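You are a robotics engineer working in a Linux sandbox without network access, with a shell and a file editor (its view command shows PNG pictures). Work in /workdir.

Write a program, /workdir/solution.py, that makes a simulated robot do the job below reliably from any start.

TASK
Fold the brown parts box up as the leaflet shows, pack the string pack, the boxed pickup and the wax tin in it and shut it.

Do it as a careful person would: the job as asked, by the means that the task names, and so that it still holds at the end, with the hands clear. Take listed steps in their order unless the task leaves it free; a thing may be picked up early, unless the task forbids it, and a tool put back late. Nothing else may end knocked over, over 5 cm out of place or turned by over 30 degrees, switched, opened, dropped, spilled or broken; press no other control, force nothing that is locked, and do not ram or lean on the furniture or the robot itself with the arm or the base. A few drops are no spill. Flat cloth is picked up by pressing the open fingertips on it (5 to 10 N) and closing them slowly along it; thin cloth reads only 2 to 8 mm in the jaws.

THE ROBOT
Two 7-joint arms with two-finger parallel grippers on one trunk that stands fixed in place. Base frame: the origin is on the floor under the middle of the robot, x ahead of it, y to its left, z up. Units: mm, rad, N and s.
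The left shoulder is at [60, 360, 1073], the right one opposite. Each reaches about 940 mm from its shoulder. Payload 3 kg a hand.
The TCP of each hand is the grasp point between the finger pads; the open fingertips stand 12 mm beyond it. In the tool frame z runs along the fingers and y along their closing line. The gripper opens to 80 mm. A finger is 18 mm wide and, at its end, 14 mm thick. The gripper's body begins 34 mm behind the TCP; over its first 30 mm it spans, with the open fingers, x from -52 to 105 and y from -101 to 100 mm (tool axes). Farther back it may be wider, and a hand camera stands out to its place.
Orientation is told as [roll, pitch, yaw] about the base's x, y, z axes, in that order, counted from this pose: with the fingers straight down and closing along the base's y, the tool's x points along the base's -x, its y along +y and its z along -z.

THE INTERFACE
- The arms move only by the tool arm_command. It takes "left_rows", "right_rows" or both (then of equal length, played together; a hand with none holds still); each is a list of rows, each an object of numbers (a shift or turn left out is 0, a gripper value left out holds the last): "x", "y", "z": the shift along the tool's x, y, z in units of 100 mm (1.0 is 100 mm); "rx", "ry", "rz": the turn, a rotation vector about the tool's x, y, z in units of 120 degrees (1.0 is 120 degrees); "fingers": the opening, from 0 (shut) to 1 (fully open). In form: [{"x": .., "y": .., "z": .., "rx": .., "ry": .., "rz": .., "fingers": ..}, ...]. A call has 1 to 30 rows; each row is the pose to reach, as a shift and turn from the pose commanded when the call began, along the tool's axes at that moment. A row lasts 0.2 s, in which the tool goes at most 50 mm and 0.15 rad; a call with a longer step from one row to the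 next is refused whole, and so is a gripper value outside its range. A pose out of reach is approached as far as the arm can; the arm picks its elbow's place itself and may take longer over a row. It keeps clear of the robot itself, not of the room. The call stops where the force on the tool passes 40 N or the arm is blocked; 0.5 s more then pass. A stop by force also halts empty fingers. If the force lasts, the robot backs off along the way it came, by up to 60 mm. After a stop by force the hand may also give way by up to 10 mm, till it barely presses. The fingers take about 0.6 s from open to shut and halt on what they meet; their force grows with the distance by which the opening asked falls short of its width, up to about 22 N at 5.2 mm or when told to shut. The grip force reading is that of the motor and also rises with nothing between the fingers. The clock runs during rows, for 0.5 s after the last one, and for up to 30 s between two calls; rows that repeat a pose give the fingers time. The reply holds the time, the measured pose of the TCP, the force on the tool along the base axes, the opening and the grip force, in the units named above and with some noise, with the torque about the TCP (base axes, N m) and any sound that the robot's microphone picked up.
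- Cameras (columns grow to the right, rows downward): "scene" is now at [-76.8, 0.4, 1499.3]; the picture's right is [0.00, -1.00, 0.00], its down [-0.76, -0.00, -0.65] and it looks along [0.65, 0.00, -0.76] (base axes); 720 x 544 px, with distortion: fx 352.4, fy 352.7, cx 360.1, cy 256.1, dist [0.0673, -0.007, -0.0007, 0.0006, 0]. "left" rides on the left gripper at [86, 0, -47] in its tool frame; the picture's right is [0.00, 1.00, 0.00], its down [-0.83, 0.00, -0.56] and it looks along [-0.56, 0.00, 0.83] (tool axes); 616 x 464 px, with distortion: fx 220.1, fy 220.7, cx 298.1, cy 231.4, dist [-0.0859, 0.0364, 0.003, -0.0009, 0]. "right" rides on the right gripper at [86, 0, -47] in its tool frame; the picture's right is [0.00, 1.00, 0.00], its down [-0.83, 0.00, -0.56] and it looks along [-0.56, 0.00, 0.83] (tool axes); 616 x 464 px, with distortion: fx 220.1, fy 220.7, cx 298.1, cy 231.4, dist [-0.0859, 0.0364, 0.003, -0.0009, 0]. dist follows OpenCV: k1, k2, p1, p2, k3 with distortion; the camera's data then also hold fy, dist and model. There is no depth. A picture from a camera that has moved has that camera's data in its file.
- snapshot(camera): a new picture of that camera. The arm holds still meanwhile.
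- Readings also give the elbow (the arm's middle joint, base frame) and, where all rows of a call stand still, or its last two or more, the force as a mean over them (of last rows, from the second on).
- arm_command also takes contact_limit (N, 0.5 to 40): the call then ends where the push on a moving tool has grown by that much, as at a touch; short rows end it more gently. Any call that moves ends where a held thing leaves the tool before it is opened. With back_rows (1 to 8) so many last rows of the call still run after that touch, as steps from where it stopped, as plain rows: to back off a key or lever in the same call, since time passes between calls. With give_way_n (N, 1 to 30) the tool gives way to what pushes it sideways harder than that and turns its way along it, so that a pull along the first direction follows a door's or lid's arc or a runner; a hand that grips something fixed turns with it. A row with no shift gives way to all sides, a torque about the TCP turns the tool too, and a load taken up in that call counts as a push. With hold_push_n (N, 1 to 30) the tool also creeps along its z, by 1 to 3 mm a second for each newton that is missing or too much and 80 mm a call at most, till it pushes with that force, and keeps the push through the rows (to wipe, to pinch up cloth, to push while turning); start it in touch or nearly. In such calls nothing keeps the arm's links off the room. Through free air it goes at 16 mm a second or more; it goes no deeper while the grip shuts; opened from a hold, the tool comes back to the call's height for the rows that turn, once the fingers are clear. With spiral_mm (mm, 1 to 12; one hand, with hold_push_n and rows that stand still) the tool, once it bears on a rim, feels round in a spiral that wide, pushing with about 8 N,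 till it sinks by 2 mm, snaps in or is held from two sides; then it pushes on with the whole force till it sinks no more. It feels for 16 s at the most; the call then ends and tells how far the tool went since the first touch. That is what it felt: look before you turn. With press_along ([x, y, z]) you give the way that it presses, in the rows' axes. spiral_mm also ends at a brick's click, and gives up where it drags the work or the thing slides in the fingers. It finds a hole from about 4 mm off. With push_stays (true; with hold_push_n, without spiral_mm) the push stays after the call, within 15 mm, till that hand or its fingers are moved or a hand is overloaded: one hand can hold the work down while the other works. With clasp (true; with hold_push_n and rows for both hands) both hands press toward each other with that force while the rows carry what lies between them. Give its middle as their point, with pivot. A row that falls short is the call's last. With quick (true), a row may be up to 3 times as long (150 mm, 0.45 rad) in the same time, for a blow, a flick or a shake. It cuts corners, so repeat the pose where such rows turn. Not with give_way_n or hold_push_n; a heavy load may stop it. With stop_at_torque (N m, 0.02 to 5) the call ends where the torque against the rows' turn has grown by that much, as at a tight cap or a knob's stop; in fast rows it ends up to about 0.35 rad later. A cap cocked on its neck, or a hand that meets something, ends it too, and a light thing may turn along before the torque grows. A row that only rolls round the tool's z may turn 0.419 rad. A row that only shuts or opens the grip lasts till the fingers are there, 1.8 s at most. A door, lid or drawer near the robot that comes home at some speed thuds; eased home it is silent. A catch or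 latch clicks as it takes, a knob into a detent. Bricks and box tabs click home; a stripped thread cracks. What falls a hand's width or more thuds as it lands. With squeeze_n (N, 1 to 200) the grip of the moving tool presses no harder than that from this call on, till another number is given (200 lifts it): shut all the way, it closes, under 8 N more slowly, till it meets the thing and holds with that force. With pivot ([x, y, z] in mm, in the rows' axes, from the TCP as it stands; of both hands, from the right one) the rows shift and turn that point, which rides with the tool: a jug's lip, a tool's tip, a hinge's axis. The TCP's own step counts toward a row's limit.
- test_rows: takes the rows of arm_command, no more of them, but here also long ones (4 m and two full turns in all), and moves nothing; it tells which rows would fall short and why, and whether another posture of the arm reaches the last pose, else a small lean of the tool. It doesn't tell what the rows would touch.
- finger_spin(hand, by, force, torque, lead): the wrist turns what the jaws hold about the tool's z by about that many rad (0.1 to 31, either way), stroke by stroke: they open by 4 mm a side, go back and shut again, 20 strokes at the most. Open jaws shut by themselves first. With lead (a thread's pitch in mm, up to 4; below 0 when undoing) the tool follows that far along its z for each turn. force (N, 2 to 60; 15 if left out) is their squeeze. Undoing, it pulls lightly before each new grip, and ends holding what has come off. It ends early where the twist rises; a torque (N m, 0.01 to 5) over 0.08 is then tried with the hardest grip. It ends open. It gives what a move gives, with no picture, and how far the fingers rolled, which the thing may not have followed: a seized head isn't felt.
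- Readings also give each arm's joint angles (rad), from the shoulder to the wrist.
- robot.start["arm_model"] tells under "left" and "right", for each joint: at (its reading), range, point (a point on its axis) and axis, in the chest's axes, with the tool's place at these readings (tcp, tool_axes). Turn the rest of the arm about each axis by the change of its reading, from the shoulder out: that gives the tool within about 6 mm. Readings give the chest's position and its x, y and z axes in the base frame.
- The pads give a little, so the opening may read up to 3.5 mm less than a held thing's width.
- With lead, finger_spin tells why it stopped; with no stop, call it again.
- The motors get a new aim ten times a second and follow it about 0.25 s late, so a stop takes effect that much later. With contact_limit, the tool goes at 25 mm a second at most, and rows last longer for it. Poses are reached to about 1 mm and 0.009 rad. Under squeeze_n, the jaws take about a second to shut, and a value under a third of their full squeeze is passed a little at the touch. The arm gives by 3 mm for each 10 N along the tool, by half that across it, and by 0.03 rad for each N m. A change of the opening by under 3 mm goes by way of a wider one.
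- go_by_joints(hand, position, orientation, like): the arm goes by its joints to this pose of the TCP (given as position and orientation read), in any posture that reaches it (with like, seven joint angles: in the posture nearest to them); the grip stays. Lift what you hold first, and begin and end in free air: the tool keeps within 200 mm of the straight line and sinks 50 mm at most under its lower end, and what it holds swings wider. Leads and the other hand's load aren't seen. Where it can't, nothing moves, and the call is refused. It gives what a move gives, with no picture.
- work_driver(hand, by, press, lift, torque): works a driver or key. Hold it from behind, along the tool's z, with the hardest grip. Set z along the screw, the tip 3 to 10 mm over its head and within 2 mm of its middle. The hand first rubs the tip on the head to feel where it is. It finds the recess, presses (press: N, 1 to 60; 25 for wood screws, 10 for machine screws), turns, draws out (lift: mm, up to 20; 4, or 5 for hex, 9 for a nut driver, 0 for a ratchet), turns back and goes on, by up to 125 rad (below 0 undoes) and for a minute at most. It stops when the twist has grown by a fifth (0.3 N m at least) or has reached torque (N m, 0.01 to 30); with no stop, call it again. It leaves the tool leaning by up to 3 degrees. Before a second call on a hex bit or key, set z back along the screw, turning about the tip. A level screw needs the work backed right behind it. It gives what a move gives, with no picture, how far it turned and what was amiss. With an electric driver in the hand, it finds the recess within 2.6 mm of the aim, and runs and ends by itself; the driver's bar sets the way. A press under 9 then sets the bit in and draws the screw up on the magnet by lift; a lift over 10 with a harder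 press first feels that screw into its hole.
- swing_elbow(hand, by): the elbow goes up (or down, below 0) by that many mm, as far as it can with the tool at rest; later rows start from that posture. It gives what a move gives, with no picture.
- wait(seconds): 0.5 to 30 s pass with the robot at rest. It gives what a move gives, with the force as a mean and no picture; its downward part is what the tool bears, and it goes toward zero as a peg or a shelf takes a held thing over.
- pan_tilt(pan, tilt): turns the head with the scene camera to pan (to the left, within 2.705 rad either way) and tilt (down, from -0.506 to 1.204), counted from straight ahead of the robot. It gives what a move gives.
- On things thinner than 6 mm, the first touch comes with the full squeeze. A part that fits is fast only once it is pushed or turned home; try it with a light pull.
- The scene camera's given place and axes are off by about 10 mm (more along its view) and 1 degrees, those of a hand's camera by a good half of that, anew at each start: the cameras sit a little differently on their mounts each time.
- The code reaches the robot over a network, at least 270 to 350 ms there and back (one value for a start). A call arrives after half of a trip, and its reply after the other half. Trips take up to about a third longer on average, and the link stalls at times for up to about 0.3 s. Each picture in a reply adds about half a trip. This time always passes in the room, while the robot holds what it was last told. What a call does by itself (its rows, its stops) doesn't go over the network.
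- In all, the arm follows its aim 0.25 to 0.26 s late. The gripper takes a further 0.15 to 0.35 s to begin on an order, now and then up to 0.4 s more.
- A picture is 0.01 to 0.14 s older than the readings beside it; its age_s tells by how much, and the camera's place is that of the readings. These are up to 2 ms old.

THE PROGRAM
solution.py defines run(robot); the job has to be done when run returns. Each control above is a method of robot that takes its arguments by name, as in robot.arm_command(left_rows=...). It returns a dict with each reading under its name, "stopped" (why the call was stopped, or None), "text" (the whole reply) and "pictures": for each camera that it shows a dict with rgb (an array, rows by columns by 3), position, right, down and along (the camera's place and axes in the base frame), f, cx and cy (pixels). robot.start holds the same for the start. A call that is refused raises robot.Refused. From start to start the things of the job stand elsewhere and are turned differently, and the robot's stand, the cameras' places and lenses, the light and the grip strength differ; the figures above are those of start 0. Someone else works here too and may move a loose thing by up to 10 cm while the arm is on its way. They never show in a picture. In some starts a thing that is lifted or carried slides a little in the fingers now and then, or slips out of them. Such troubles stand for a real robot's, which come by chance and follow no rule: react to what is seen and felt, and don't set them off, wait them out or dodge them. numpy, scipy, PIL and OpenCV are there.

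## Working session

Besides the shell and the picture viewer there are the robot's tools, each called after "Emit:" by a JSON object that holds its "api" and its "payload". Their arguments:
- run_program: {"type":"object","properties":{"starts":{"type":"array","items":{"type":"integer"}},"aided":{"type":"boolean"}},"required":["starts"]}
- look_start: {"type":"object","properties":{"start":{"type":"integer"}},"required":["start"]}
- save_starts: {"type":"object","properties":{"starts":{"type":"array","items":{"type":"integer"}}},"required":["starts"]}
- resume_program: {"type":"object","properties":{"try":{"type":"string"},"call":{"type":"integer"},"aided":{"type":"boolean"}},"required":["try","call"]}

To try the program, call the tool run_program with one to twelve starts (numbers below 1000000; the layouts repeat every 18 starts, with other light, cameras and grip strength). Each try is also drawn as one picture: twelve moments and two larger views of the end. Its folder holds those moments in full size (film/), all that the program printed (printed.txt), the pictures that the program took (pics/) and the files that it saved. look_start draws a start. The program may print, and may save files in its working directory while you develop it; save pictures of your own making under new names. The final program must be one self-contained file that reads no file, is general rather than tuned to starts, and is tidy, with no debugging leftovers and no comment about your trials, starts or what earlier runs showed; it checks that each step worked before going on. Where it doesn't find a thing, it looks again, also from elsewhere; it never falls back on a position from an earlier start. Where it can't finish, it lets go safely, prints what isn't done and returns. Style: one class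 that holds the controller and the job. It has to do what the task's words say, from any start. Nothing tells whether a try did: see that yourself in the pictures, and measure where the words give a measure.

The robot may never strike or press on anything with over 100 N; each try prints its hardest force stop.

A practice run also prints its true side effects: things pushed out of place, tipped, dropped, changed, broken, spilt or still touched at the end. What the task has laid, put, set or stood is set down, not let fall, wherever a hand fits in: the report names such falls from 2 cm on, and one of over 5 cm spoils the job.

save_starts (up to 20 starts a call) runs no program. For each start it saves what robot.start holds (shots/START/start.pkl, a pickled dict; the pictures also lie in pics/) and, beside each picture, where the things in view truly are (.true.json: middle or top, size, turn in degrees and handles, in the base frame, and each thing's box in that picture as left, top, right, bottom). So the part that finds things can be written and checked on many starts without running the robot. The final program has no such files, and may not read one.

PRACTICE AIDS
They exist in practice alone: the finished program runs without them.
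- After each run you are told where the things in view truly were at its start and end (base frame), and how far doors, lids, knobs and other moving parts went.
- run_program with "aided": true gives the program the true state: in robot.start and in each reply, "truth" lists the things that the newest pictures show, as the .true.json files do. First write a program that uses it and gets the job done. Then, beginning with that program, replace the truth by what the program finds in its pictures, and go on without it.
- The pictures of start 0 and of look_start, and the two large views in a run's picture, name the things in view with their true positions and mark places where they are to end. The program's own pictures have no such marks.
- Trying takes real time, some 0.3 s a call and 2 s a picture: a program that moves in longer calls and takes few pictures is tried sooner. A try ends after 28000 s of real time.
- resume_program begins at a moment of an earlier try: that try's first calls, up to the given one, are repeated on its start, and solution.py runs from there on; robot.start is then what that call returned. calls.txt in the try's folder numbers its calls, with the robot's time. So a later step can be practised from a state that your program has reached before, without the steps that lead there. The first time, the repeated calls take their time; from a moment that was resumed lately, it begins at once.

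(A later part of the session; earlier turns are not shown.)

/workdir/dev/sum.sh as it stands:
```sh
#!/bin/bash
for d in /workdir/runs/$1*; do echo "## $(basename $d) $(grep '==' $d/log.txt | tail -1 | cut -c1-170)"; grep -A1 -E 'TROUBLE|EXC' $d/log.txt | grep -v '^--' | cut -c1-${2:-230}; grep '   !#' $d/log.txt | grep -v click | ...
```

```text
truly, at the start (base frame, mm): brown parts box middle [473.0, -51.0, 741.0], turned -14.0 degrees; string pack middle [712.0, 135.0, 748.0], turned 108.0 degrees; brown parts box inside top [473.0, -50.0, 743.0], turned -14.0 degrees; boxed pickup middle [727.0, -18.0, 750.0], turned -118.0 degrees; wax tin middle [648.0, -260.0, 749.0], turned -150.0 degrees; brown parts box inner wall middle [436.0, -199.0, 741.0], turned to 0.0 degrees (shut 90.0, open 0.0); brown parts box right front ear middle [552.0, -172.0, 741.0], turned to -0.0 degrees (shut 90.0, open 0.0); brown parts box wall top middle [443.0, -172.0, 741.0], turned to -0.0 degrees (shut 90.0, open 0.0); brown parts box front wall middle [449.0, -145.0, 741.0], turned to -0.0 degrees (shut 90.0, open 0.0); brown parts box lid flap middle [539.0, 214.0, 741.0], turned to 0.0 degrees (shut 90.0, open 0.0); brown parts box right side middle [576.0, -77.0, 741.0], turned to -0.0 degrees (shut 90.0, open 0.0); brown parts box right lid wing middle [612.0, 110.0, 741.0], turned to 0.0 degrees (shut 90.0, open 0.0); brown parts box left front ear middle [346.0, -120.0, 741.0], turned to -0.0 degrees (shut 90.0, open 0.0); locating pin middle [746.0, 465.0, 762.0], turned 90.0 degrees; brown parts box lid middle [518.0, 130.0, 741.0], turned to -0.0 degrees (shut 90.0, open 0.0); locating pin middle [790.0, 465.0, 762.0], turned 90.0 degrees
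truly, at the end (base frame, mm): brown parts box inside top [517.0, 14.0, 743.0], turned 7.0 degrees; brown parts box back wall middle [508.0, 84.0, 766.0], turned to 87.6 degrees (shut 90.0, open 0.0); pin block middle [768.0, 465.0, 749.0], turned -90.0 degrees; brown parts box wall top middle [526.0, -56.0, 791.0], turned to 90.1 degrees (shut 90.0, open 0.0); brown parts box front wall middle [526.0, -59.0, 766.0], turned to 89.4 degrees (shut 90.0, open 0.0); brown parts box inner wall middle [525.0, -52.0, 766.0], turned to 89.0 degrees (shut 90.0, open 0.0); brown parts box lid middle [517.0, 19.0, 788.0], turned to 94.8 degrees (shut 90.0, open 0.0); brown parts box left lid wing middle [441.0, 7.0, 769.0], turned to 91.3 degrees (shut 90.0, open 0.0); brown parts box left side middle [436.0, 2.0, 766.0], turned to 89.6 degrees (shut 90.0, open 0.0); brown parts box right side middle [598.0, 22.0, 766.0], turned to 89.6 degrees (shut 90.0, open 0.0)
truly, parts that move: brown parts box inner wall turns from 90 (shut) to 0 (open) degrees: 0 at the start, 0 to 125.3 on the way, 89 at the end; brown parts box right front ear turns from 90 (shut) to 0 (open) degrees: -0 at the start, -10.5 to 142.4 on the way, 89.6 at the end; brown parts box wall top turns from 90 (shut) to 0 (open) degrees: -0 at the start, -0.2 to 91.7 on the way, 90.1 at the end; brown parts box front wall turns from 90 (shut) to 0 (open) degrees: -0 at the start, -0.2 to 91.8 on the way, 89.4 at the end; brown parts box lid flap turns from 90 (shut) to 0 (open) degrees: 0 at the start, 0 to 108.9 on the way, 84.9 at the end; brown parts box right side turns from 90 (shut) to 0 (open) degrees: -0 at the start, -0 to 139.8 on the way, 89.6 at the end; brown parts box right lid wing turns from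 90 (shut) to 0 (open) degrees: 0 at the start, 0 to 166.5 on the way, 91.9 at the end; brown parts box left front ear turns from 90 (shut) to 0 (open) degrees: -0 at the start, -7.4 to 142.8 on the way, 89.6 at the end

start 5: the program ran to its end; ended at 1249 s after 606 calls; force stops 0; side effects: none; picture: runs/052_start5/film.png
truly, at the start (base frame, mm): brown parts box middle [510.0, 81.0, 741.0], turned 21.0 degrees; string pack middle [689.0, 238.0, 748.0], turned 123.0 degrees; brown parts box inside top [509.0, 82.0, 743.0], turned 21.0 degrees; boxed pickup middle [717.0, 80.0, 750.0], turned -74.0 degrees; wax tin middle [605.0, -153.0, 749.0], turned -4.0 degrees; brown parts box lid middle [444.0, 256.0, 741.0], turned to 0.0 degrees (shut 90.0, open 0.0); brown parts box back wall middle [476.0, 171.0, 741.0], turned to -0.0 degrees (shut 90.0, open 0.0); brown parts box right lid wing middle [532.0, 293.0, 741.0], turned to 0.0 degrees (shut 90.0, open 0.0); brown parts box right back ear middle [575.0, 208.0, 741.0], turned to 0.0 degrees (shut 90.0, open 0.0); brown parts box left lid wing middle [353.0, 225.0, 741.0], turned to 0.0 degrees (shut 90.0, open 0.0); brown parts box lid flap middle [413.0, 337.0, 741.0], turned to 0.0 degrees (shut 90.0, open 0.0); brown parts box inner wall middle [563.0, -61.0, 741.0], turned to 0.0 degrees (shut 90.0, open 0.0); brown parts box left back ear middle [377.0, 133.0, 741.0], turned to 0.0 degrees (shut 90.0, open 0.0); brown parts box wall top middle [553.0, -35.0, 741.0], turned to -0.0 degrees (shut 90.0, open 0.0); brown parts box right side middle [609.0, 118.0, 741.0], turned to -0.0 degrees (shut 90.0, open 0.0); brown parts box front wall middle [544.0, -9.0, 741.0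], turned to -0.0 degrees (shut 90.0, open 0.0)
truly, at the end (base frame, mm): brown parts box inside top [497.0, 22.0, 743.0], turned 7.0 degrees; brown parts box back wall middle [488.0, 92.0, 766.0], turned to 87.6 degrees (shut 90.0, open 0.0); brown parts box wall top middle [506.0, -48.0, 791.0], turned to 89.8 degrees (shut 90.0, open 0.0); pin block middle [768.0, 515.0, 749.0], turned -90.0 degrees; brown parts box front wall middle [506.0, -51.0, 766.0], turned to 89.4 degrees (shut 90.0, open 0.0); brown parts box inner wall middle [506.0, -44.0, 766.0], turned to 89.4 degrees (shut 90.0, open 0.0); brown parts box lid middle [496.0, 27.0, 788.0], turned to 94.7 degrees (shut 90.0, open 0.0); brown parts box left lid wing middle [421.0, 15.0, 769.0], turned to 90.7 degrees (shut 90.0, open 0.0); brown parts box right side middle [578.0, 30.0, 766.0], turned to 89.6 degrees (shut 90.0, open 0.0); brown parts box left side middle [416.0, 10.0, 766.0], turned to 89.6 degrees (shut 90.0, open 0.0)
truly, parts that move: brown parts box lid turns from 90 (shut) to 0 (open) degrees: 0 at the start, -0.5 to 94.7 on the way, 94.7 at the end; brown parts box back wall turns from 90 (shut) to 0 (open) degrees: -0 at the start, -0.8 to 90.5 on the way, 87.6 at the end; brown parts box right lid wing turns from 90 (shut) to 0 (open) degrees: 0 at the start, 0 to 165.7 on the way, 91.3 at the end; brown parts box right back ear turns from 90 (shut) to 0 (open) degrees: 0 at the start, -9.7 to 166.9 on the way, 89.4 at the end; brown parts box left lid wing turns from 90 (shut) to 0 (open) degrees: 0 at the start, 0 to 164.1 on the way, 90.7 at the end; brown parts box lid flap turns from 90 (shut) to 0 (open) degrees: 0 at the start, 0 to 107.8 on the way, 85 at the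 end; brown parts box inner wall turns from 90 (shut) to 0 (open) degrees: 0 at the start, 0 to 124.3 on the way, 89.4 at the end; brown parts box left back ear turns from 90 (shut) to 0 (open) degrees: 0 at the start, -12.3 to 167.4 on the way, 89.4 at the end

start 8: the program ran to its end; ended at 1309 s after 640 calls; force stops 0; side effects: none; picture: runs/052_start8/film.png
truly, at the start (base frame, mm): brown parts box middle [594.0, -37.0, 741.0], turned 31.0 degrees; string pack middle [744.0, 372.0, 748.0], turned -164.0 degrees; brown parts box inside top [593.0, -36.0, 743.0], turned 31.0 degrees; boxed pickup middle [761.0, 181.0, 750.0], turned -155.0 degrees; wax tin middle [788.0, 8.0, 749.0], turned 168.0 degrees; brown parts box wall top middle [658.0, -144.0, 741.0], turned to -0.0 degrees (shut 90.0, open 0.0); brown parts box inner wall middle [672.0, -168.0, 741.0], turned to -0.0 degrees (shut 90.0, open 0.0); brown parts box front wall middle [643.0, -120.0, 741.0], turned to -0.0 degrees (shut 90.0, open 0.0); brown parts box right front ear middle [735.0, -67.0, 741.0], turned to -0.0 degrees (shut 90.0, open 0.0); brown parts box left front ear middle [553.0, -175.0, 741.0], turned to -0.0 degrees (shut 90.0, open 0.0); brown parts box right side middle [686.0, 17.0, 741.0], turned to -0.0 degrees (shut 90.0, open 0.0); brown parts box left side middle [503.0, -91.0, 741.0], turned to -0.0 degrees (shut 90.0, open 0.0); brown parts box back wall middle [545.0, 46.0, 741.0], turned to -0.0 degrees (shut 90.0, open 0.0); brown parts box right back ear middle [637.0, 99.0, 741.0], turned to 0.0 degrees (shut 90.0, open 0.0); brown parts box left back ear middle [454.0, -9.0, 741.0], turned to 0.0 degrees (shut 90.0, open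 0.0); brown parts box right lid wing middle [579.0, 175.0, 741.0], turned to 0.0 degrees (shut 90.0, open 0.0)
truly, at the end (base frame, mm): brown parts box inside top [565.0, 30.0, 743.0], turned 6.0 degrees; brown parts box back wall middle [557.0, 101.0, 766.0], turned to 87.5 degrees (shut 90.0, open 0.0); brown parts box wall top middle [572.0, -40.0, 791.0], turned to 90.2 degrees (shut 90.0, open 0.0); brown parts box lid middle [564.0, 36.0, 788.0], turned to 94.3 degrees (shut 90.0, open 0.0); brown parts box left lid wing middle [488.0, 25.0, 770.0], turned to 90.7 degrees (shut 90.0, open 0.0); brown parts box front wall middle [572.0, -43.0, 766.0], turned to 89.4 degrees (shut 90.0, open 0.0); brown parts box left side middle [484.0, 20.0, 766.0], turned to 89.5 degrees (shut 90.0, open 0.0); brown parts box inner wall middle [572.0, -36.0, 766.0], turned to 89.0 degrees (shut 90.0, open 0.0)
truly, parts that move: brown parts box wall top turns from 90 (shut) to 0 (open) degrees: -0 at the start, -0.2 to 91.6 on the way, 90.2 at the end; brown parts box inner wall turns from 90 (shut) to 0 (open) degrees: -0 at the start, -0 to 123.9 on the way, 89 at the end; brown parts box front wall turns from 90 (shut) to 0 (open) degrees: -0 at the start, -0.2 to 91.3 on the way, 89.4 at the end; brown parts box right front ear turns from 90 (shut) to 0 (open) degrees: -0 at the start, -9.7 to 143.7 on the way, 89.6 at the end; brown parts box left front ear turns from 90 (shut) to 0 (open) degrees: -0 at the start, -9.9 to 143.2 on the way, 89.6 at the end; brown parts box right side turns from 90 (shut) to 0 (open) degrees: -0 at the start, -0 to 139.5 on the way, 89.5 at the end; brown parts box left side turns from 90 (shut) to 0 (open) degrees: -0 at the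 start, -0 to 139.5 on the way, 89.5 at the end; brown parts box back wall turns from 90 (shut) to 0 (open) degrees: -0 at the start, -0.7 to 90.5 on the way, 87.5 at the end

start 12: the program ran to its end; ended at 1218 s after 603 calls; force stops 1, the hardest at 40 N; side effects: none; picture: runs/052_start12/film.png
truly, at the start (base frame, mm): brown parts box middle [538.0, 61.0, 741.0], turned 18.0 degrees; string pack middle [739.0, 272.0, 748.0], turned -172.0 degrees; brown parts box inside top [537.0, 62.0, 743.0], turned 18.0 degrees; boxed pickup middle [784.0, 135.0, 750.0], turned -157.0 degrees; wax tin middle [765.0, -78.0, 749.0], turned -171.0 degrees; brown parts box inner wall middle [583.0, -84.0, 741.0], turned to 0.0 degrees (shut 90.0, open 0.0); brown parts box right lid wing middle [571.0, 271.0, 741.0], turned to 0.0 degrees (shut 90.0, open 0.0); brown parts box wall top middle [575.0, -58.0, 741.0], turned to -0.0 degrees (shut 90.0, open 0.0); brown parts box lid middle [481.0, 239.0, 741.0], turned to 0.0 degrees (shut 90.0, open 0.0); brown parts box lid flap middle [455.0, 322.0, 741.0], turned to 0.0 degrees (shut 90.0, open 0.0); brown parts box left front ear middle [466.0, -64.0, 741.0], turned to -0.0 degrees (shut 90.0, open 0.0); brown parts box front wall middle [567.0, -31.0, 741.0], turned to -0.0 degrees (shut 90.0, open 0.0); brown parts box right back ear middle [610.0, 184.0, 741.0], turned to 0.0 degrees (shut 90.0, open 0.0); brown parts box back wall middle [509.0, 152.0, 741.0], turned to -0.0 degrees (shut 90.0, open 0.0); brown parts box left lid wing middle [389.0, 213.0, 741.0], turned to 0.0 degrees (shut 90.0, open 0.0); brown parts box right front ear middle [668.0, 0.0, 741.0], turned to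 -0.0 degrees (shut 90.0, open 0.0)
truly, at the end (base frame, mm): brown parts box inside top [549.0, 25.0, 743.0], turned 7.0 degrees; brown parts box back wall middle [540.0, 95.0, 766.0], turned to 87.6 degrees (shut 90.0, open 0.0); brown parts box wall top middle [557.0, -45.0, 791.0], turned to 90.1 degrees (shut 90.0, open 0.0); brown parts box front wall middle [558.0, -48.0, 766.0], turned to 89.4 degrees (shut 90.0, open 0.0); brown parts box lid middle [548.0, 30.0, 787.0], turned to 95.0 degrees (shut 90.0, open 0.0); brown parts box inner wall middle [557.0, -41.0, 766.0], turned to 89.0 degrees (shut 90.0, open 0.0); brown parts box left lid wing middle [472.0, 19.0, 769.0], turned to 91.1 degrees (shut 90.0, open 0.0); brown parts box left side middle [468.0, 14.0, 766.0], turned to 89.7 degrees (shut 90.0, open 0.0); brown parts box right side middle [630.0, 33.0, 766.0], turned to 89.7 degrees (shut 90.0, open 0.0)
truly, parts that move: brown parts box inner wall turns from 90 (shut) to 0 (open) degrees: 0 at the start, 0 to 125.1 on the way, 89 at the end; brown parts box right lid wing turns from 90 (shut) to 0 (open) degrees: 0 at the start, 0 to 164.7 on the way, 90.5 at the end; brown parts box wall top turns from 90 (shut) to 0 (open) degrees: -0 at the start, -0.2 to 91.5 on the way, 90.1 at the end; brown parts box lid turns from 90 (shut) to 0 (open) degrees: 0 at the start, -0.7 to 95 on the way, 95 at the end; brown parts box lid flap turns from 90 (shut) to 0 (open) degrees: 0 at the start, 0 to 106.9 on the way, 84.6 at the end; brown parts box left front ear turns from 90 (shut) to 0 (open) degrees: -0 at the start, -12 to 144.1 on the way, 89.6 at the end; brown parts box front wall turns from 90 (shut) to 0 (open) degrees: -0 at the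 start, -0.2 to 92.4 on the way, 89.4 at the end; brown parts box right back ear turns from 90 (shut) to 0 (open) degrees: 0 at the start, -9.1 to 162.4 on the way, 89.5 at the end

start 14: the program ran to its end; ended at 1216 s after 597 calls; force stops 0; side effects: none; picture: runs/052_start14/film.png
truly, at the start (base frame, mm): brown parts box middle [563.0, -55.0, 741.0], turned 21.0 degrees; string pack middle [769.0, 192.0, 748.0], turned -88.0 degrees; brown parts box inside top [562.0, -54.0, 743.0], turned 21.0 degrees; boxed pickup middle [716.0, 343.0, 750.0], turned 22.0 degrees; wax tin middle [756.0, 33.0, 749.0], turned 110.0 degrees; brown parts box right front ear middle [697.0, -107.0, 741.0], turned to -0.0 degrees (shut 90.0, open 0.0); brown parts box front wall middle [598.0, -145.0, 741.0], turned to -0.0 degrees (shut 90.0, open 0.0); brown parts box wall top middle [608.0, -171.0, 741.0], turned to -0.0 degrees (shut 90.0, open 0.0); brown parts box inner wall middle [618.0, -196.0, 741.0], turned to 0.0 degrees (shut 90.0, open 0.0); brown parts box right side middle [661.0, -16.0, 741.0], turned to -0.0 degrees (shut 90.0, open 0.0); brown parts box left front ear middle [500.0, -185.0, 741.0], turned to -0.0 degrees (shut 90.0, open 0.0); brown parts box right back ear middle [626.0, 73.0, 741.0], turned to 0.0 degrees (shut 90.0, open 0.0); brown parts box left side middle [464.0, -94.0, 741.0], turned to -0.0 degrees (shut 90.0, open 0.0); brown parts box lid flap middle [462.0, 199.0, 741.0], turned to 0.0 degrees (shut 90.0, open 0.0); brown parts box back wall middle [527.0, 34.0, 741.0], turned to -0.0 degrees (shut 90.0, open 0.0); brown parts box right lid wing middle [582.0, 157.0, 741.0], turned to 0.0 degrees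 (shut 90.0, open 0.0)
truly, at the end (base frame, mm): brown parts box inside top [561.0, 24.0, 743.0], turned 12.0 degrees; brown parts box back wall middle [547.0, 94.0, 766.0], turned to 87.5 degrees (shut 90.0, open 0.0); brown parts box wall top middle [576.0, -45.0, 791.0], turned to 89.9 degrees (shut 90.0, open 0.0); brown parts box front wall middle [576.0, -48.0, 766.0], turned to 89.4 degrees (shut 90.0, open 0.0); brown parts box lid middle [560.0, 29.0, 789.0], turned to 93.8 degrees (shut 90.0, open 0.0); brown parts box inner wall middle [575.0, -41.0, 766.0], turned to 89.2 degrees (shut 90.0, open 0.0); brown parts box left lid wing middle [486.0, 11.0, 770.0], turned to 91.4 degrees (shut 90.0, open 0.0); brown parts box left side middle [482.0, 6.0, 766.0], turned to 89.4 degrees (shut 90.0, open 0.0); brown parts box right side middle [642.0, 39.0, 766.0], turned to 89.4 degrees (shut 90.0, open 0.0)
truly, parts that move: brown parts box right front ear turns from 90 (shut) to 0 (open) degrees: -0 at the start, -10.4 to 141.7 on the way, 89.6 at the end; brown parts box front wall turns from 90 (shut) to 0 (open) degrees: -0 at the start, -0.2 to 93.4 on the way, 89.4 at the end; brown parts box wall top turns from 90 (shut) to 0 (open) degrees: -0 at the start, -0.2 to 91.5 on the way, 89.9 at the end; brown parts box inner wall turns from 90 (shut) to 0 (open) degrees: 0 at the start, 0 to 124.5 on the way, 89.2 at the end; brown parts box right side turns from 90 (shut) to 0 (open) degrees: -0 at the start, -0 to 139.7 on the way, 89.4 at the end; brown parts box left front ear turns from 90 (shut) to 0 (open) degrees: -0 at the start, -6.4 to 147 on the way, 89.6 at the end; brown parts box right back ear turns from 90 (shut) to 0 (open) degrees: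 0 at the start, -10.4 to 165.5 on the way, 89.4 at the end; brown parts box left side turns from 90 (shut) to 0 (open) degrees: -0 at the start, -0 to 137.8 on the way, 89.4 at the end

start 15: the program ran to its end; ended at 1300 s after 616 calls; force stops 1, the hardest at 40 N; side effects: none; picture: runs/052_start15/film.png
truly, at the start (base frame, mm): brown parts box middle [607.0, 101.0, 741.0], turned 3.0 degrees; string pack middle [823.0, 221.0, 748.0], turned 82.0 degrees; brown parts box inside top [607.0, 103.0, 743.0], turned 3.0 degrees; boxed pickup middle [820.0, 54.0, 750.0], turned 53.0 degrees; wax tin middle [784.0, -44.0, 749.0], turned -38.0 degrees; brown parts box left lid wing middle [502.0, 286.0, 741.0], turned to 0.0 degrees (shut 90.0, open 0.0); brown parts box lid middle [598.0, 288.0, 741.0], turned to 0.0 degrees (shut 90.0, open 0.0); brown parts box left back ear middle [496.0, 191.0, 741.0], turned to 0.0 degrees (shut 90.0, open 0.0); brown parts box back wall middle [602.0, 197.0, 741.0], turned to -0.0 degrees (shut 90.0, open 0.0); brown parts box lid flap middle [593.0, 374.0, 741.0], turned to 0.0 degrees (shut 90.0, open 0.0); brown parts box right lid wing middle [693.0, 296.0, 741.0], turned to 0.0 degrees (shut 90.0, open 0.0); brown parts box left front ear middle [506.0, -2.0, 741.0], turned to -0.0 degrees (shut 90.0, open 0.0); brown parts box inner wall middle [615.0, -50.0, 741.0], turned to 0.0 degrees (shut 90.0, open 0.0); brown parts box left side middle [501.0, 96.0, 741.0], turned to -0.0 degrees (shut 90.0, open 0.0); brown parts box right back ear middle [708.0, 202.0, 741.0], turned to 0.0 degrees (shut 90.0, open 0.0); brown parts box wall top middle [613.0, -23.0, 741.0], turned to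 -0.0 degrees (shut 90.0, open 0.0)
truly, at the end (base frame, mm): brown parts box inside top [571.0, 29.0, 743.0], turned 7.0 degrees; brown parts box back wall middle [563.0, 99.0, 766.0], turned to 87.6 degrees (shut 90.0, open 0.0); brown parts box wall top middle [579.0, -41.0, 791.0], turned to 90.0 degrees (shut 90.0, open 0.0); brown parts box lid middle [570.0, 34.0, 788.0], turned to 94.6 degrees (shut 90.0, open 0.0); brown parts box left lid wing middle [495.0, 23.0, 769.0], turned to 92.1 degrees (shut 90.0, open 0.0); brown parts box front wall middle [580.0, -44.0, 766.0], turned to 89.4 degrees (shut 90.0, open 0.0); brown parts box left side middle [490.0, 17.0, 766.0], turned to 89.6 degrees (shut 90.0, open 0.0); brown parts box inner wall middle [579.0, -37.0, 766.0], turned to 89.2 degrees (shut 90.0, open 0.0)
truly, parts that move: brown parts box left lid wing turns from 90 (shut) to 0 (open) degrees: 0 at the start, 0 to 166.9 on the way, 92.1 at the end; brown parts box lid turns from 90 (shut) to 0 (open) degrees: 0 at the start, -0.5 to 94.6 on the way, 94.6 at the end; brown parts box left back ear turns from 90 (shut) to 0 (open) degrees: 0 at the start, -10.6 to 166.3 on the way, 89.5 at the end; brown parts box back wall turns from 90 (shut) to 0 (open) degrees: -0 at the start, -0.8 to 90.6 on the way, 87.6 at the end; brown parts box lid flap turns from 90 (shut) to 0 (open) degrees: 0 at the start, 0 to 107.9 on the way, 85.1 at the end; brown parts box right lid wing turns from 90 (shut) to 0 (open) degrees: 0 at the start, 0 to 166.3 on the way, 91.7 at the end; brown parts box left front ear turns from 90 (shut) to 0 (open) degrees: -0 at the start, -10.7 to 142.3 on the way, 89.6 at the end; brown parts box inner wall turns from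 90 (shut) to 0 (open) degrees: 0 at the start, 0 to 125.6 on the way, 89.2 at the end

start 17: the program ran to its end; ended at 1301 s after 645 calls; force stops 1, the hardest at 40 N; side effects: none; picture: runs/052_start17/film.png
truly, at the start (base frame, mm): brown parts box middle [482.0, 0.0, 741.0], turned 13.0 degrees; string pack middle [689.0, 166.0, 748.0], turned -60.0 degrees; brown parts box inside top [481.0, 2.0, 743.0], turned 13.0 degrees; boxed pickup middle [734.0, 19.0, 750.0], turned -88.0 degrees; wax tin middle [728.0, -135.0, 749.0], turned -3.0 degrees; brown parts box right lid wing middle [531.0, 207.0, 741.0], turned to 0.0 degrees (shut 90.0, open 0.0); brown parts box inner wall middle [516.0, -148.0, 741.0], turned to 0.0 degrees (shut 90.0, open 0.0); brown parts box lid flap middle [419.0, 266.0, 741.0], turned to 0.0 degrees (shut 90.0, open 0.0); brown parts box wall top middle [510.0, -121.0, 741.0], turned to -0.0 degrees (shut 90.0, open 0.0); brown parts box left front ear middle [401.0, -119.0, 741.0], turned to -0.0 degrees (shut 90.0, open 0.0); brown parts box front wall middle [504.0, -94.0, 741.0], turned to -0.0 degrees (shut 90.0, open 0.0); brown parts box lid middle [439.0, 182.0, 741.0], turned to 0.0 degrees (shut 90.0, open 0.0); brown parts box right back ear middle [563.0, 117.0, 741.0], turned to 0.0 degrees (shut 90.0, open 0.0); brown parts box right front ear middle [607.0, -71.0, 741.0], turned to -0.0 degrees (shut 90.0, open 0.0); pin block middle [768.0, 465.0, 749.0], turned -90.0 degrees; brown parts box back wall middle [460.0, 94.0, 741.0], turned to -0.0 degrees (shut 90.0, open 0.0)
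truly, at the end (base frame, mm): brown parts box inside top [503.0, 25.0, 743.0], turned 8.0 degrees; brown parts box back wall middle [493.0, 95.0, 766.0], turned to 87.6 degrees (shut 90.0, open 0.0); pin block middle [768.0, 465.0, 749.0], turned -90.0 degrees; brown parts box wall top middle [512.0, -45.0, 791.0], turned to 90.2 degrees (shut 90.0, open 0.0); brown parts box front wall middle [513.0, -48.0, 766.0], turned to 89.4 degrees (shut 90.0, open 0.0); brown parts box lid middle [502.0, 30.0, 788.0], turned to 94.6 degrees (shut 90.0, open 0.0); brown parts box inner wall middle [512.0, -41.0, 766.0], turned to 88.9 degrees (shut 90.0, open 0.0); brown parts box left lid wing middle [426.0, 17.0, 769.0], turned to 90.8 degrees (shut 90.0, open 0.0); brown parts box left side middle [422.0, 12.0, 766.0], turned to 89.6 degrees (shut 90.0, open 0.0); brown parts box right side middle [584.0, 34.0, 766.0], turned to 89.6 degrees (shut 90.0, open 0.0)
truly, parts that move: brown parts box right lid wing turns from 90 (shut) to 0 (open) degrees: 0 at the start, 0 to 166.8 on the way, 91.5 at the end; brown parts box inner wall turns from 90 (shut) to 0 (open) degrees: 0 at the start, 0 to 123.9 on the way, 88.9 at the end; brown parts box lid flap turns from 90 (shut) to 0 (open) degrees: 0 at the start, 0 to 99.9 on the way, 85.1 at the end; brown parts box wall top turns from 90 (shut) to 0 (open) degrees: -0 at the start, -0.2 to 91.8 on the way, 90.2 at the end; brown parts box left front ear turns from 90 (shut) to 0 (open) degrees: -0 at the start, -5.3 to 146 on the way, 89.6 at the end; brown parts box front wall turns from 90 (shut) to 0 (open) degrees: -0 at the start, -0.2 to 92.6 on the way, 89.4 at the end; brown parts box lid turns from 90 (shut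) to 0 (open) degrees: 0 at the start, -0.5 to 94.6 on the way, 94.6 at the end; brown parts box right back ear turns from 90 (shut) to 0 (open) degrees: 0 at the start, -10.4 to 165.5 on the way, 89.5 at the end

start 6: the program ran to its end; ended at 1221 s after 602 calls; force stops 1, the hardest at 40 N; side effects: none; picture: runs/052_start6/film.png
truly, at the start (base frame, mm): brown parts box middle [476.0, -234.0, 741.0], turned 1.0 degrees; string pack middle [661.0, 96.0, 748.0], turned -91.0 degrees; brown parts box inside top [476.0, -232.0, 743.0], turned 1.0 degrees; boxed pickup middle [728.0, -88.0, 750.0], turned -92.0 degrees; wax tin middle [722.0, -277.0, 749.0], turned 73.0 degrees; brown parts box lid flap middle [471.0, 40.0, 741.0], turned to 0.0 degrees (shut 90.0, open 0.0); brown parts box front wall middle [477.0, -330.0, 741.0], turned to -0.0 degrees (shut 90.0, open 0.0); brown parts box wall top middle [478.0, -358.0, 741.0], turned to -0.0 degrees (shut 90.0, open 0.0); brown parts box inner wall middle [478.0, -385.0, 741.0], turned to -0.0 degrees (shut 90.0, open 0.0); brown parts box left front ear middle [371.0, -333.0, 741.0], turned to -0.0 degrees (shut 90.0, open 0.0); brown parts box lid middle [473.0, -46.0, 741.0], turned to -0.0 degrees (shut 90.0, open 0.0); brown parts box right front ear middle [583.0, -329.0, 741.0], turned to -0.0 degrees (shut 90.0, open 0.0); brown parts box right lid wing middle [568.0, -42.0, 741.0], turned to 0.0 degrees (shut 90.0, open 0.0); brown parts box left lid wing middle [377.0, -45.0, 741.0], turned to 0.0 degrees (shut 90.0, open 0.0); brown parts box left side middle [370.0, -235.0, 741.0], turned to -0.0 degrees (shut 90.0, open 0.0); brown parts box right side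 middle [582.0, -232.0, 741.0], turned to -0.0 degrees (shut 90.0, open 0.0)
truly, at the end (base frame, mm): brown parts box inside top [479.0, 14.0, 743.0], turned 4.0 degrees; pin block middle [718.0, 415.0, 749.0], turned -90.0 degrees; brown parts box back wall middle [473.0, 85.0, 766.0], turned to 88.1 degrees (shut 90.0, open 0.0); brown parts box wall top middle [484.0, -56.0, 791.0], turned to 89.9 degrees (shut 90.0, open 0.0); brown parts box front wall middle [484.0, -59.0, 766.0], turned to 89.4 degrees (shut 90.0, open 0.0); brown parts box inner wall middle [484.0, -52.0, 766.0], turned to 89.2 degrees (shut 90.0, open 0.0); brown parts box lid middle [478.0, 19.0, 787.0], turned to 94.7 degrees (shut 90.0, open 0.0); brown parts box left lid wing middle [402.0, 11.0, 769.0], turned to 89.9 degrees (shut 90.0, open 0.0); brown parts box right side middle [560.0, 19.0, 766.0], turned to 89.7 degrees (shut 90.0, open 0.0); brown parts box left side middle [397.0, 7.0, 766.0], turned to 89.7 degrees (shut 90.0, open 0.0)
truly, parts that move: brown parts box lid flap turns from 90 (shut) to 0 (open) degrees: 0 at the start, 0 to 108.6 on the way, 85 at the end; brown parts box front wall turns from 90 (shut) to 0 (open) degrees: -0 at the start, -0.2 to 93.1 on the way, 89.4 at the end; brown parts box wall top turns from 90 (shut) to 0 (open) degrees: -0 at the start, -0.2 to 91.5 on the way, 89.9 at the end; brown parts box inner wall turns from 90 (shut) to 0 (open) degrees: -0 at the start, -0 to 124.1 on the way, 89.2 at the end; brown parts box left front ear turns from 90 (shut) to 0 (open) degrees: -0 at the start, -8.6 to 149.2 on the way, 89.6 at the end; brown parts box lid turns from 90 (shut) to 0 (open) degrees: -0 at the start, -0.5 to 94.7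 on the way, 94.7 at the end; brown parts box right front ear turns from 90 (shut) to 0 (open) degrees: -0 at the start, -8.6 to 142.6 on the way, 89.6 at the end; brown parts box right lid wing turns from 90 (shut) to 0 (open) degrees: 0 at the start, 0 to 165.7 on the way, 91.2 at the end

start 16: the program ran to its end; ended at 1420 s after 686 calls; force stops 0; side effects: none; picture: runs/052_start16/film.png
truly, at the start (base frame, mm): brown parts box middle [569.0, 88.0, 741.0], turned 12.0 degrees; string pack middle [779.0, 165.0, 748.0], turned 140.0 degrees; brown parts box inside top [568.0, 90.0, 743.0], turned 12.0 degrees; boxed pickup middle [754.0, -140.0, 750.0], turned -78.0 degrees; wax tin middle [842.0, -53.0, 749.0], turned 150.0 degrees; brown parts box inner wall middle [600.0, -60.0, 741.0], turned to 0.0 degrees (shut 90.0, open 0.0); brown parts box left front ear middle [485.0, -29.0, 741.0], turned to -0.0 degrees (shut 90.0, open 0.0); brown parts box wall top middle [594.0, -34.0, 741.0], turned to -0.0 degrees (shut 90.0, open 0.0); brown parts box front wall middle [588.0, -6.0, 741.0], turned to -0.0 degrees (shut 90.0, open 0.0); brown parts box back wall middle [549.0, 182.0, 741.0], turned to -0.0 degrees (shut 90.0, open 0.0); brown parts box lid middle [531.0, 271.0, 741.0], turned to 0.0 degrees (shut 90.0, open 0.0); brown parts box left back ear middle [445.0, 160.0, 741.0], turned to 0.0 degrees (shut 90.0, open 0.0); brown parts box left lid wing middle [436.0, 255.0, 741.0], turned to 0.0 degrees (shut 90.0, open 0.0); brown parts box right back ear middle [653.0, 203.0, 741.0], turned to 0.0 degrees (shut 90.0, open 0.0); brown parts box right lid wing middle [623.0, 294.0, 741.0], turned to 0.0 degrees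 (shut 90.0, open 0.0); brown parts box lid flap middle [513.0, 356.0, 741.0], turned to 0.0 degrees (shut 90.0, open 0.0)
truly, at the end (base frame, mm): brown parts box inside top [596.0, 25.0, 743.0], turned 7.0 degrees; brown parts box back wall middle [587.0, 95.0, 766.0], turned to 87.6 degrees (shut 90.0, open 0.0); brown parts box wall top middle [604.0, -45.0, 791.0], turned to 89.4 degrees (shut 90.0, open 0.0); brown parts box front wall middle [604.0, -48.0, 766.0], turned to 89.4 degrees (shut 90.0, open 0.0); brown parts box left lid wing middle [519.0, 19.0, 769.0], turned to 90.7 degrees (shut 90.0, open 0.0); brown parts box lid middle [595.0, 30.0, 787.0], turned to 95.0 degrees (shut 90.0, open 0.0); brown parts box inner wall middle [603.0, -41.0, 766.0], turned to 89.8 degrees (shut 90.0, open 0.0); brown parts box left side middle [515.0, 14.0, 766.0], turned to 89.7 degrees (shut 90.0, open 0.0)
truly, parts that move: brown parts box inner wall turns from 90 (shut) to 0 (open) degrees: 0 at the start, 0 to 124.8 on the way, 89.8 at the end; brown parts box left front ear turns from 90 (shut) to 0 (open) degrees: -0 at the start, -9.7 to 142.7 on the way, 89.6 at the end; brown parts box wall top turns from 90 (shut) to 0 (open) degrees: -0 at the start, -0.2 to 91.4 on the way, 89.4 at the end; brown parts box front wall turns from 90 (shut) to 0 (open) degrees: -0 at the start, -0.2 to 93.1 on the way, 89.4 at the end; brown parts box back wall turns from 90 (shut) to 0 (open) degrees: -0 at the start, -0.6 to 90.6 on the way, 87.6 at the end; brown parts box lid turns from 90 (shut) to 0 (open) degrees: 0 at the start, -0.6 to 95 on the way, 95 at the end; brown parts box left back ear turns from 90 (shut) to 0 (open) degrees: 0 at the start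, -9.7 to 167.8 on the way, 89.5 at the end; brown parts box left lid wing turns from 90 (shut) to 0 (open) degrees: 0 at the start, 0 to 165.6 on the way, 90.7 at the end
pack wax tin: the wax tin is not between the fingers
shut: the flap does not go in
```

```bash
cd /workdir; dev/sum.sh 052 200 4
```

```text
## 052_start0 #602 == shut t=1273 real=1168 J=0.32l4 box[0.7 0.9]y0.2 Ns=90 Fs=90 NBe=90 FBe=90 F=89 T=90 I=89 B=88 Lid=95 Nw=92 Fl=84 
   !#287 stopped in row 5 (right hand): the held thing left the tool; the commanded pose is now the measured one
   !#288 stopped in row 4 (right hand): the held thing left the tool; the commanded pose is now the measured one
## 052_start12 #603 == shut t=1218 real=1090 J=0.32l4 box[-0.9 -0.1]y0.1 Ns=90 Fs=89 NBe=90 FBe=90 F=89 T=90 I=89 B=88 Lid=95 Nw=91 Fw=90 Fl=85 
   !#291 stopped in row 3 (right hand): the held thing left the tool; the commanded pose is now the measured one
   !#292 stopped in row 2 (right hand): the held thing left the tool; the commanded pose is now the measured one
   !#293 stopped in row 2 (right hand): the held thing left the tool; the commanded pose is now the measured one
   !#297 stopped in row 7 (right hand): the force on the tool passed its limit at 40 N (the readings are from after the stop); the
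## 052_start14 #597 == shut t=1216 real=1082 J=0.32l4 box[0.7 -0.4]y-0.2 Ns=89 Fs=89 NBe=89 FBe=89 F=89 T=90 I=89 B=88 Lid=94 Nw=91 Fw=91 Fl=86 
## 052_start15 #616 == shut t=1300 real=1199 J=0.32l4 box[-1.1 1.3]y0.3 Ns=90 Fs=89 NBe=90 FBe=90 F=89 T=90 I=89 B=88 Lid=95 Nw=92 Fw=92 Fl=85 
   !#302 stopped in row 11 (right hand): the force on the tool passed its limit at 40 N (the readings are from after the stop); th
## 052_start16 #686 == shut t=1420 real=1245 J=0.3r4 box[0.3 0.3]y0.2 Ns=90 Fs=89 NBe=90 FBe=90 F=89 T=89 I=90 B=88 Lid=95 Nw=91 Fl=85 
TROUBLE RuntimeError('the wax tin is not between the fingers') ['pack_wax_tin:1233', 'pack:1218', 'fetch:1203', 'bring_nearer:1123', 'carry:1096', 'check_held:1092']
#563 at L[-91 377 197] F[0 -0 0] g0 R[150 -190 41] F[0 0 -1] g0 box[-0.3 0.5]y-0.1 Ns=89 Fs=89 FFe=90 FBe=90 F=89 T=90 I=89 Lid=-1 Nw=91 Fw=91 Fl=50 
TROUBLE RuntimeError('the flap does not go in') ['shut:1330', 'tuck_flap:1324']
#631 at L[0 45 54] F[-1 0 2] g68 R[1 -144 65] F[1 0 0] g0 box[0.4 -6.6]y-0.7 Ns=89 Fs=89 NBe=92 FBe=92 F=89 T=90 I=89 B=91 Lid=74 Nw=91 Fw=91 Fl=57 
   !#562 stopped in row 8 (right hand): the held thing left the tool; the commanded pose is now the measured one
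## 052_start17 #645 == shut t=1300 real=1171 J=0.32l4 box[0.5 -3.6]y0.4 Ns=89 Fs=89 NBe=90 FBe=90 F=89 T=90 I=89 B=88 Lid=95 Nw=91 Fw=92 Fl=85 
   !#297 stopped in row 4 (right hand): the force on the tool passed its limit at 40 N (the readings are from after the stop); the
## 052_start2 #608 == shut t=1245 real=1088 J=0.32l4 box[-1.3 -4.5]y0.0 Ns=89 Fs=89 NBe=89 F=89 T=90 I=89 B=88 Lid=94 Nw=92 Fw=92 Fl=86 
   !#296 stopped in row 3 (right hand): the held thing left the tool; the commanded pose is now the measured one
## 052_start3 #669 == shut t=1409 real=1287 J=0.32l4 box[-1.2 0.9]y0.3 Ns=89 Fs=89 NBe=89 FBe=89 F=89 T=90 I=89 B=88 Lid=93 Nw=91 Fl=86 
## 052_start4 #604 == shut t=1260 real=1114 J=0.32l4 box[-0.2 -3.2]y-0.1 Ns=90 Fs=89 NBe=90 FBe=90 F=89 T=90 I=89 B=88 Lid=95 Nw=91 Fl=85 
## 052_start5 #606 == shut t=1249 real=1152 J=0.32l4 box[-0.8 -1.3]y0.1 Ns=89 Fs=89 NBe=89 FBe=89 F=89 T=90 I=89 B=88 Lid=95 Nw=91 Fw=91 Fl=85 
## 052_start6 #602 == shut t=1221 real=1087 J=0.32r4 box[0.0 -2.0]y0.3 Ns=89 Fs=89 NBe=90 FBe=90 F=89 T=90 I=89 B=88 Lid=95 Nw=90 Fw=91 Fl=85 
   !#293 stopped in row 4 (right hand): the force on the tool passed its limit at 40 N (the readings are from after the stop); the
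## 052_start8 #640 == shut t=1309 real=1250 J=0.31r4 box[-0.1 1.3]y-0.0 Ns=90 Fs=89 NBe=89 FBe=89 F=89 T=90 I=89 B=88 Lid=94 Nw=91 Fw=91 Fl=85 
   !#309 stopped in row 4 (right hand): the held thing left the tool; the commanded pose is now the measured one
```

```bash
cd /workdir; cp -r src /tmp/src052; cp -r src dev/src052; grep -A14 '== pack_boxed' runs/052_start16/log.txt | cut -c1-150; grep -A13 '== pack_wax' runs/052_start16/log.txt | cut -c1-150; for d in runs/052*; do echo -n "${d:14} "; grep -E ' (slid \[[^]]*\] box|ready|both)' $d/log.txt | head -3 | sed -E 's/#[0-9]+ //; s/ready.*box/ready /; s/g[0-9]+ //g; s/[NF]Be=[0-9]+//g' | tr '\n' ' '; echo; done
```

```text
#548 == pack_boxed_pickup t=1146 real=1047 J=0.3r4 box[-0.3 0.5]y-0.1 Ns=89 Fs=89 NFe=90 NBe=92 FBe=90 F=89 T=90 B=35 Lid=-1 Nw=91 Fw=91 Fl=50 
#549 spot wax tin 0.81 0.87 true[232 -134 -1] err[-1.6 -1.9 -0.6] box[-0.3 0.5]y-0.1 
#549 grip wax tin right [ 233.5 -132.4    6. ] [188.9 -15.9  -2.1] False box[-0.3 0.5]y-0.1 
#555 spot wax tin 0.84 0.64 true[232 -134 -1] err[-1.4 -0.1 -0.6] box[-0.3 0.5]y-0.1 
#557 spot wax tin 0.85 0.62 true[232 -134 -1] err[-1.6 -0.2 -0.6] box[-0.3 0.5]y-0.1 
#561 gripped 48.2 [189.2 -15.8  -2.2] R[234 -133 7] F[0 0 -0] g48 box[-0.3 0.5]y-0.1 
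#561 nearer [ 150. -190.    6.] box[-0.3 0.5]y-0.1 
   !#562 stopped in row 8 (right hand): the held thing left the tool; the commanded pose is now the measured one
TROUBLE RuntimeError('the wax tin is not between the fingers') ['pack_wax_tin:1233', 'pack:1218', 'fetch:1203', 'bring_nearer:1123', 'carry:1096', 'ch
#563 at L[-91 377 197] F[0 -0 0] g0 R[150 -190 41] F[0 0 -1] g0 box[-0.3 0.5]y-0.1 Ns=89 Fs=89 FFe=90 FBe=90 F=89 T=90 I=89 Lid=-1 Nw=91 Fw=91 Fl=50 
#570 look l q=1.00 F:89/89 T:88/90 I:92/89 B:31/35 Lid:3/-1 Fl:49/50 Ns:89/89 NFe:90/0 NBe:92/92 Nw:92/91 Fs:90/89 FFe:90/0 FBe:96/90 Fw:91/91 box[-0.
#573 spot wax tin 0.82 0.93 true[198 -176 -1] err[-1.2 -2.0 -0.6] box[-0.8 1.5]y0.4 
#573 grip wax tin right [ 199.1 -173.8    6. ] [-42.4  -1.4  -1.6] True box[-0.8 1.5]y0.4 
#580 spot wax tin 0.87 0.98 true[198 -176 -1] err[-0.1 0.2 -0.6] box[-0.8 1.5]y0.4 
#582 spot wax tin 0.88 0.93 true[198 -176 -1] err[-0.6 0.3 -0.6] box[-0.8 1.5]y0.4 
#603 == pack_wax_tin t=1255 real=1115 J=0.15r7 box[0.1 0.5]y-0.2 Ns=89 Fs=89 NFe=90 NBe=92 FBe=90 F=89 T=90 B=35 Lid=-1 Nw=91 Fw=91 Fl=50 
#607 look l q=0.99 B:30/35 Lid:4/-1 Fl:48/50 box[-0.5 1.5]y0.4 
#618 under L[0 253 74] F[-1 -0 1] g0 R[1 -84 42] F[-0 0 -1] g0 box[-0.5 1.5]y0.4 
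#619 swung L[1 52 74] F[-0 1 2] g76 R[1 -84 42] F[-1 -1 -0] g0 box[0.8 -3.7]y-0.1 B=90 Lid=38 
#622 look r q=0.91  box[-0.8 -0.4]y-0.1 Lid=59 
#622 slid [-0.5  8.2  0. ] box[-0.8 -0.4]y-0.1 
#625 ready L[0 49 61] F[0 -0 2] g68 R[0 -119 86] F[-0 0 0] g0 box[-0.2 -3.5]y-0.1 Lid=61 
#626 tucked L[1 49 62] F[-1 2 2] g68 R[1 -69 59] F[0 -2 -1] g0 box[-0.2 -3.5]y-0.1 Fl=101 
#627 on face L[2 50 67] F[-3 8 12] g68 R[-0 -68 78] F[1 -5 -6] g0 box[0.5 -5.6]y-0.7 Lid=53 Fl=97 
#628 both L[2 46 62] F[1 6 15] g68 R[-0 -68 56] F[-4 -5 0] g0 box[1.4 -6.7]y-0.7 Lid=62 Fl=101 
#629 entered L[3 47 64] F[-4 10 19] g68 R[0 -68 56] F[-2 -3 -2] g0 box[1.4 -6.7]y-0.7 
#630 eased L[3 45 61] F[0 4 14] g68 R[0 -78 53] F[0 -4 -4] g0 box[1.2 -7.7]y-0.7 Lid=65 Fl=89 
#631 left it L[0 45 54] F[-1 0 2] g68 R[1 -144 65] F[1 0 0] g0 box[0.4 -6.6]y-0.7 Lid=74 Fl=57 
TROUBLE RuntimeError('the flap does not go in') ['shut:1330', 'tuck_flap:1324']
0 slid [-0.   3.4  0. ] box[-0.5 -0.5]y0.4  ready [-0.6 -1.5]y0.4  both L[-1 43 54] F[-1 3 3] R[-1 -66 57] F[0 -2 1] box[-0.3 0.5]y-0.2 Lid=80 Fl=96  
12 slid [2.1 4.7 0. ] box[-0.7 -1.3]y-0.0  ready [-1.0 -3.3]y-0.0  both L[2 43 55] F[-1 2 2] R[0 -66 57] F[0 -1 0] box[0.4 -0.4]y-0.6  B=86 Lid=79 Fl=100  
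14 slid [0.7 2.6 0. ] box[0.1 -0.2]y0.5  ready [0.7 -2.4]y0.5  both L[1 42 56] F[0 2 2] R[2 -66 56] F[1 -2 0] box[0.9 -1.4]y-0.1  B=86 Lid=78 Fl=101  
15 slid [1.5 7.3 0. ] box[-0.6 -0.4]y0.4  ready [-0.9 -3.4]y0.4 Lid=62  both L[3 43 55] F[1 2 2] R[0 -67 56] F[-0 -3 -0] box[0.2 -2.5]y-0.2   B=86 Lid=78 Fl=102  
16 slid [-0.5  8.2  0. ] box[-0.8 -0.4]y-0.1  ready [-0.2 -3.5]y-0.1 Lid=61  both L[2 46 62] F[1 6 15] R[-0 -68 56] F[-4 -5 0] box[1.4 -6.7]y-0.7 Lid=62 Fl=101  
17 slid [0.9 7.1 0. ] box[0.6 0.2]y0.0  ready [0.3 -1.7]y0.0 Lid=63  both L[2 42 55] F[1 3 1] R[-1 -67 57] F[-0 -3 0] box[0.3 -1.7]y0.0  B=86 Lid=78  
2 slid [1.1 2.2 0. ] box[-0.6 -0.1]y-0.5  ready [-0.9 -2.1]y-0.5  both L[1 42 56] F[0 3 2] R[-2 -66 58] F[-0 -2 -0] box[-0.9 -2.1]y-0.5 Lid=73 Fl=107  
3 slid [1.4 6.2 0. ] box[-0.7 -1.0]y0.1  ready [-0.9 -3.0]y0.1  both L[4 43 57] F[0 1 3] R[-0 -68 57] F[-1 -1 -1] box[0.8 -5.2]y-0.5 B=88 Lid=73 Fl=108  
4 slid [0.8 3.9 0. ] box[0.8 -0.4]y0.4  ready [0.5 -2.4]y0.4  both L[1 42 55] F[1 2 0] R[-0 -66 57] F[0 -2 -0] box[0.8 -0.4]y-0.8  B=86 Lid=79 Fl=101  
5 slid [1.7 6.6 0. ] box[-0.2 -1.5]y-0.3  ready [-0.6 -4.5]y-0.3  both L[2 43 56] F[1 1 1] R[0 -68 57] F[-0 -2 0] box[0.4 -4.6]y-0.3  B=86 Lid=77 Fl=103  
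6 slid [0.3 5.2 0. ] box[-0.9 -0.7]y0.8  ready [-1.0 -2.7]y0.8 Lid=63  both L[-1 43 54] F[-1 2 1] R[-0 -67 57] F[-1 -2 0] box[-0.1 -3.8]y0.2 B=86 Lid=78 Fl=103  
8 slid [2.1 5.8 0. ] box[0.5 0.1]y0.4  ready [0.0 -3.9]y0.4  both L[1 42 55] F[-1 1 2] R[1 -68 57] F[-0 -2 1] box[0.9 -5.0]y0.4 B=86 Lid=77  
```

```bash
cd /workdir; for s in 12 15 17 6; do grep -B2 -A1 'passed its limit' runs/052_start$s/log.txt | cut -c1-140 | grep -v 'passed its'; echo; done; for d in runs/052*; do echo -n "${d:14}: "; awk '/ push /{n++} / pinch \[/{p++} /==/{if(n>1)printf "%s=%d ",$3,n; n=0} END{print "tabs",p}' $d/log.txt; done
```

```text
   !#293 stopped in row 2 (right hand): the held thing left the tool; the commanded pose is now the measured one
#295 pinch [0.3 -70.4 13.2] F[-1 1 1] g8.7/21 F90.6 T58.4 I121.0 tab -65.3 4.3 k0 att[-0.1 0.1 0.2] box[-1.0 -1.6]y0.1
#297 squeeze 18 [3.7 -69.2 8.3] F[1 1 0] g8.8/19 F90.5 T60.5 I119.0 tab -65.2 4.0 k0 att[-0.3 -0.3 -0.1] box[2.1 -0.9]y-0.5t1

#298 squeeze 5 [3.1 -68.1 7.4] F[-5 -5 31] g9.0/18 F90.1 T68.7 I111.3 tab -65.3 3.2 k0 att[0.3 -0.7 -0.1] box[0.9 0.7]y0.3
#300 squeeze 4 [3.3 -67.8 7.2] F[-4 -4 30] g9.1/18 F90.0 T70.7 I109.4 tab -65.3 3.0 k0 att[0.3 -0.8 -0.0] box[0.9 0.7]y0.3
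#302 open [5.7 -66.8 7.6] F[-2 0 2] g14.1/0 F89.8 T70.6 I108.1 tab -64.1 3.0 k0 att[0.2 -0.8 -0.1] box[3.0 1.5]y0.3

#292 roll (90, 0, -74) R[2 -69 33] F[-4 -3 24] g11 box[2.1 -1.9]y0.6 Ns=87 Fs=87 T=45 
#295 pinch [-0.0 -70.3 12.4] F[-0 1 -1] g8.7/16 F90.5 T58.7 I120.6 tab -65.2 4.2 k0 att[-0.1 -0.1 0.1] box[0.1 -1.7]y-0.0
#297 squeeze 18 [1.7 -69.3 8.4] F[1 0 0] g8.8/17 F90.5 T60.1 I119.3 tab -65.2 4.1 k0 att[-0.2 -0.4 0.0] box[1.2 -0.8]y-0.0

#288 roll (90, 0, -74) R[2 -69 25] F[1 -1 6] g13 box[2.1 -2.7]y0.5 Ns=87 Fs=87 T=45 
#291 pinch [1.0 -70.8 13.5] F[-0 -3 5] g9.1/16 F90.6 T58.1 I121.1 tab -65.1 4.3 k0 att[-0.2 -0.2 0.2] box[1.1 -2.6]y-0.1
#293 squeeze 18 [1.5 -70.3 8.5] F[1 0 -1] g9.1/17 F90.5 T59.7 I119.8 tab -65.3 4.1 k0 att[-0.3 -0.4 0.1] box[1.2 -1.6]y-0.1

0: tabs 1
12: tabs 1
14: tabs 1
15: tabs 2
16: tabs 2
17: tabs 3
2: tabs 1
3: tabs 4
4: tabs 1
5: tabs 1
6: tabs 1
8: tabs 3
```

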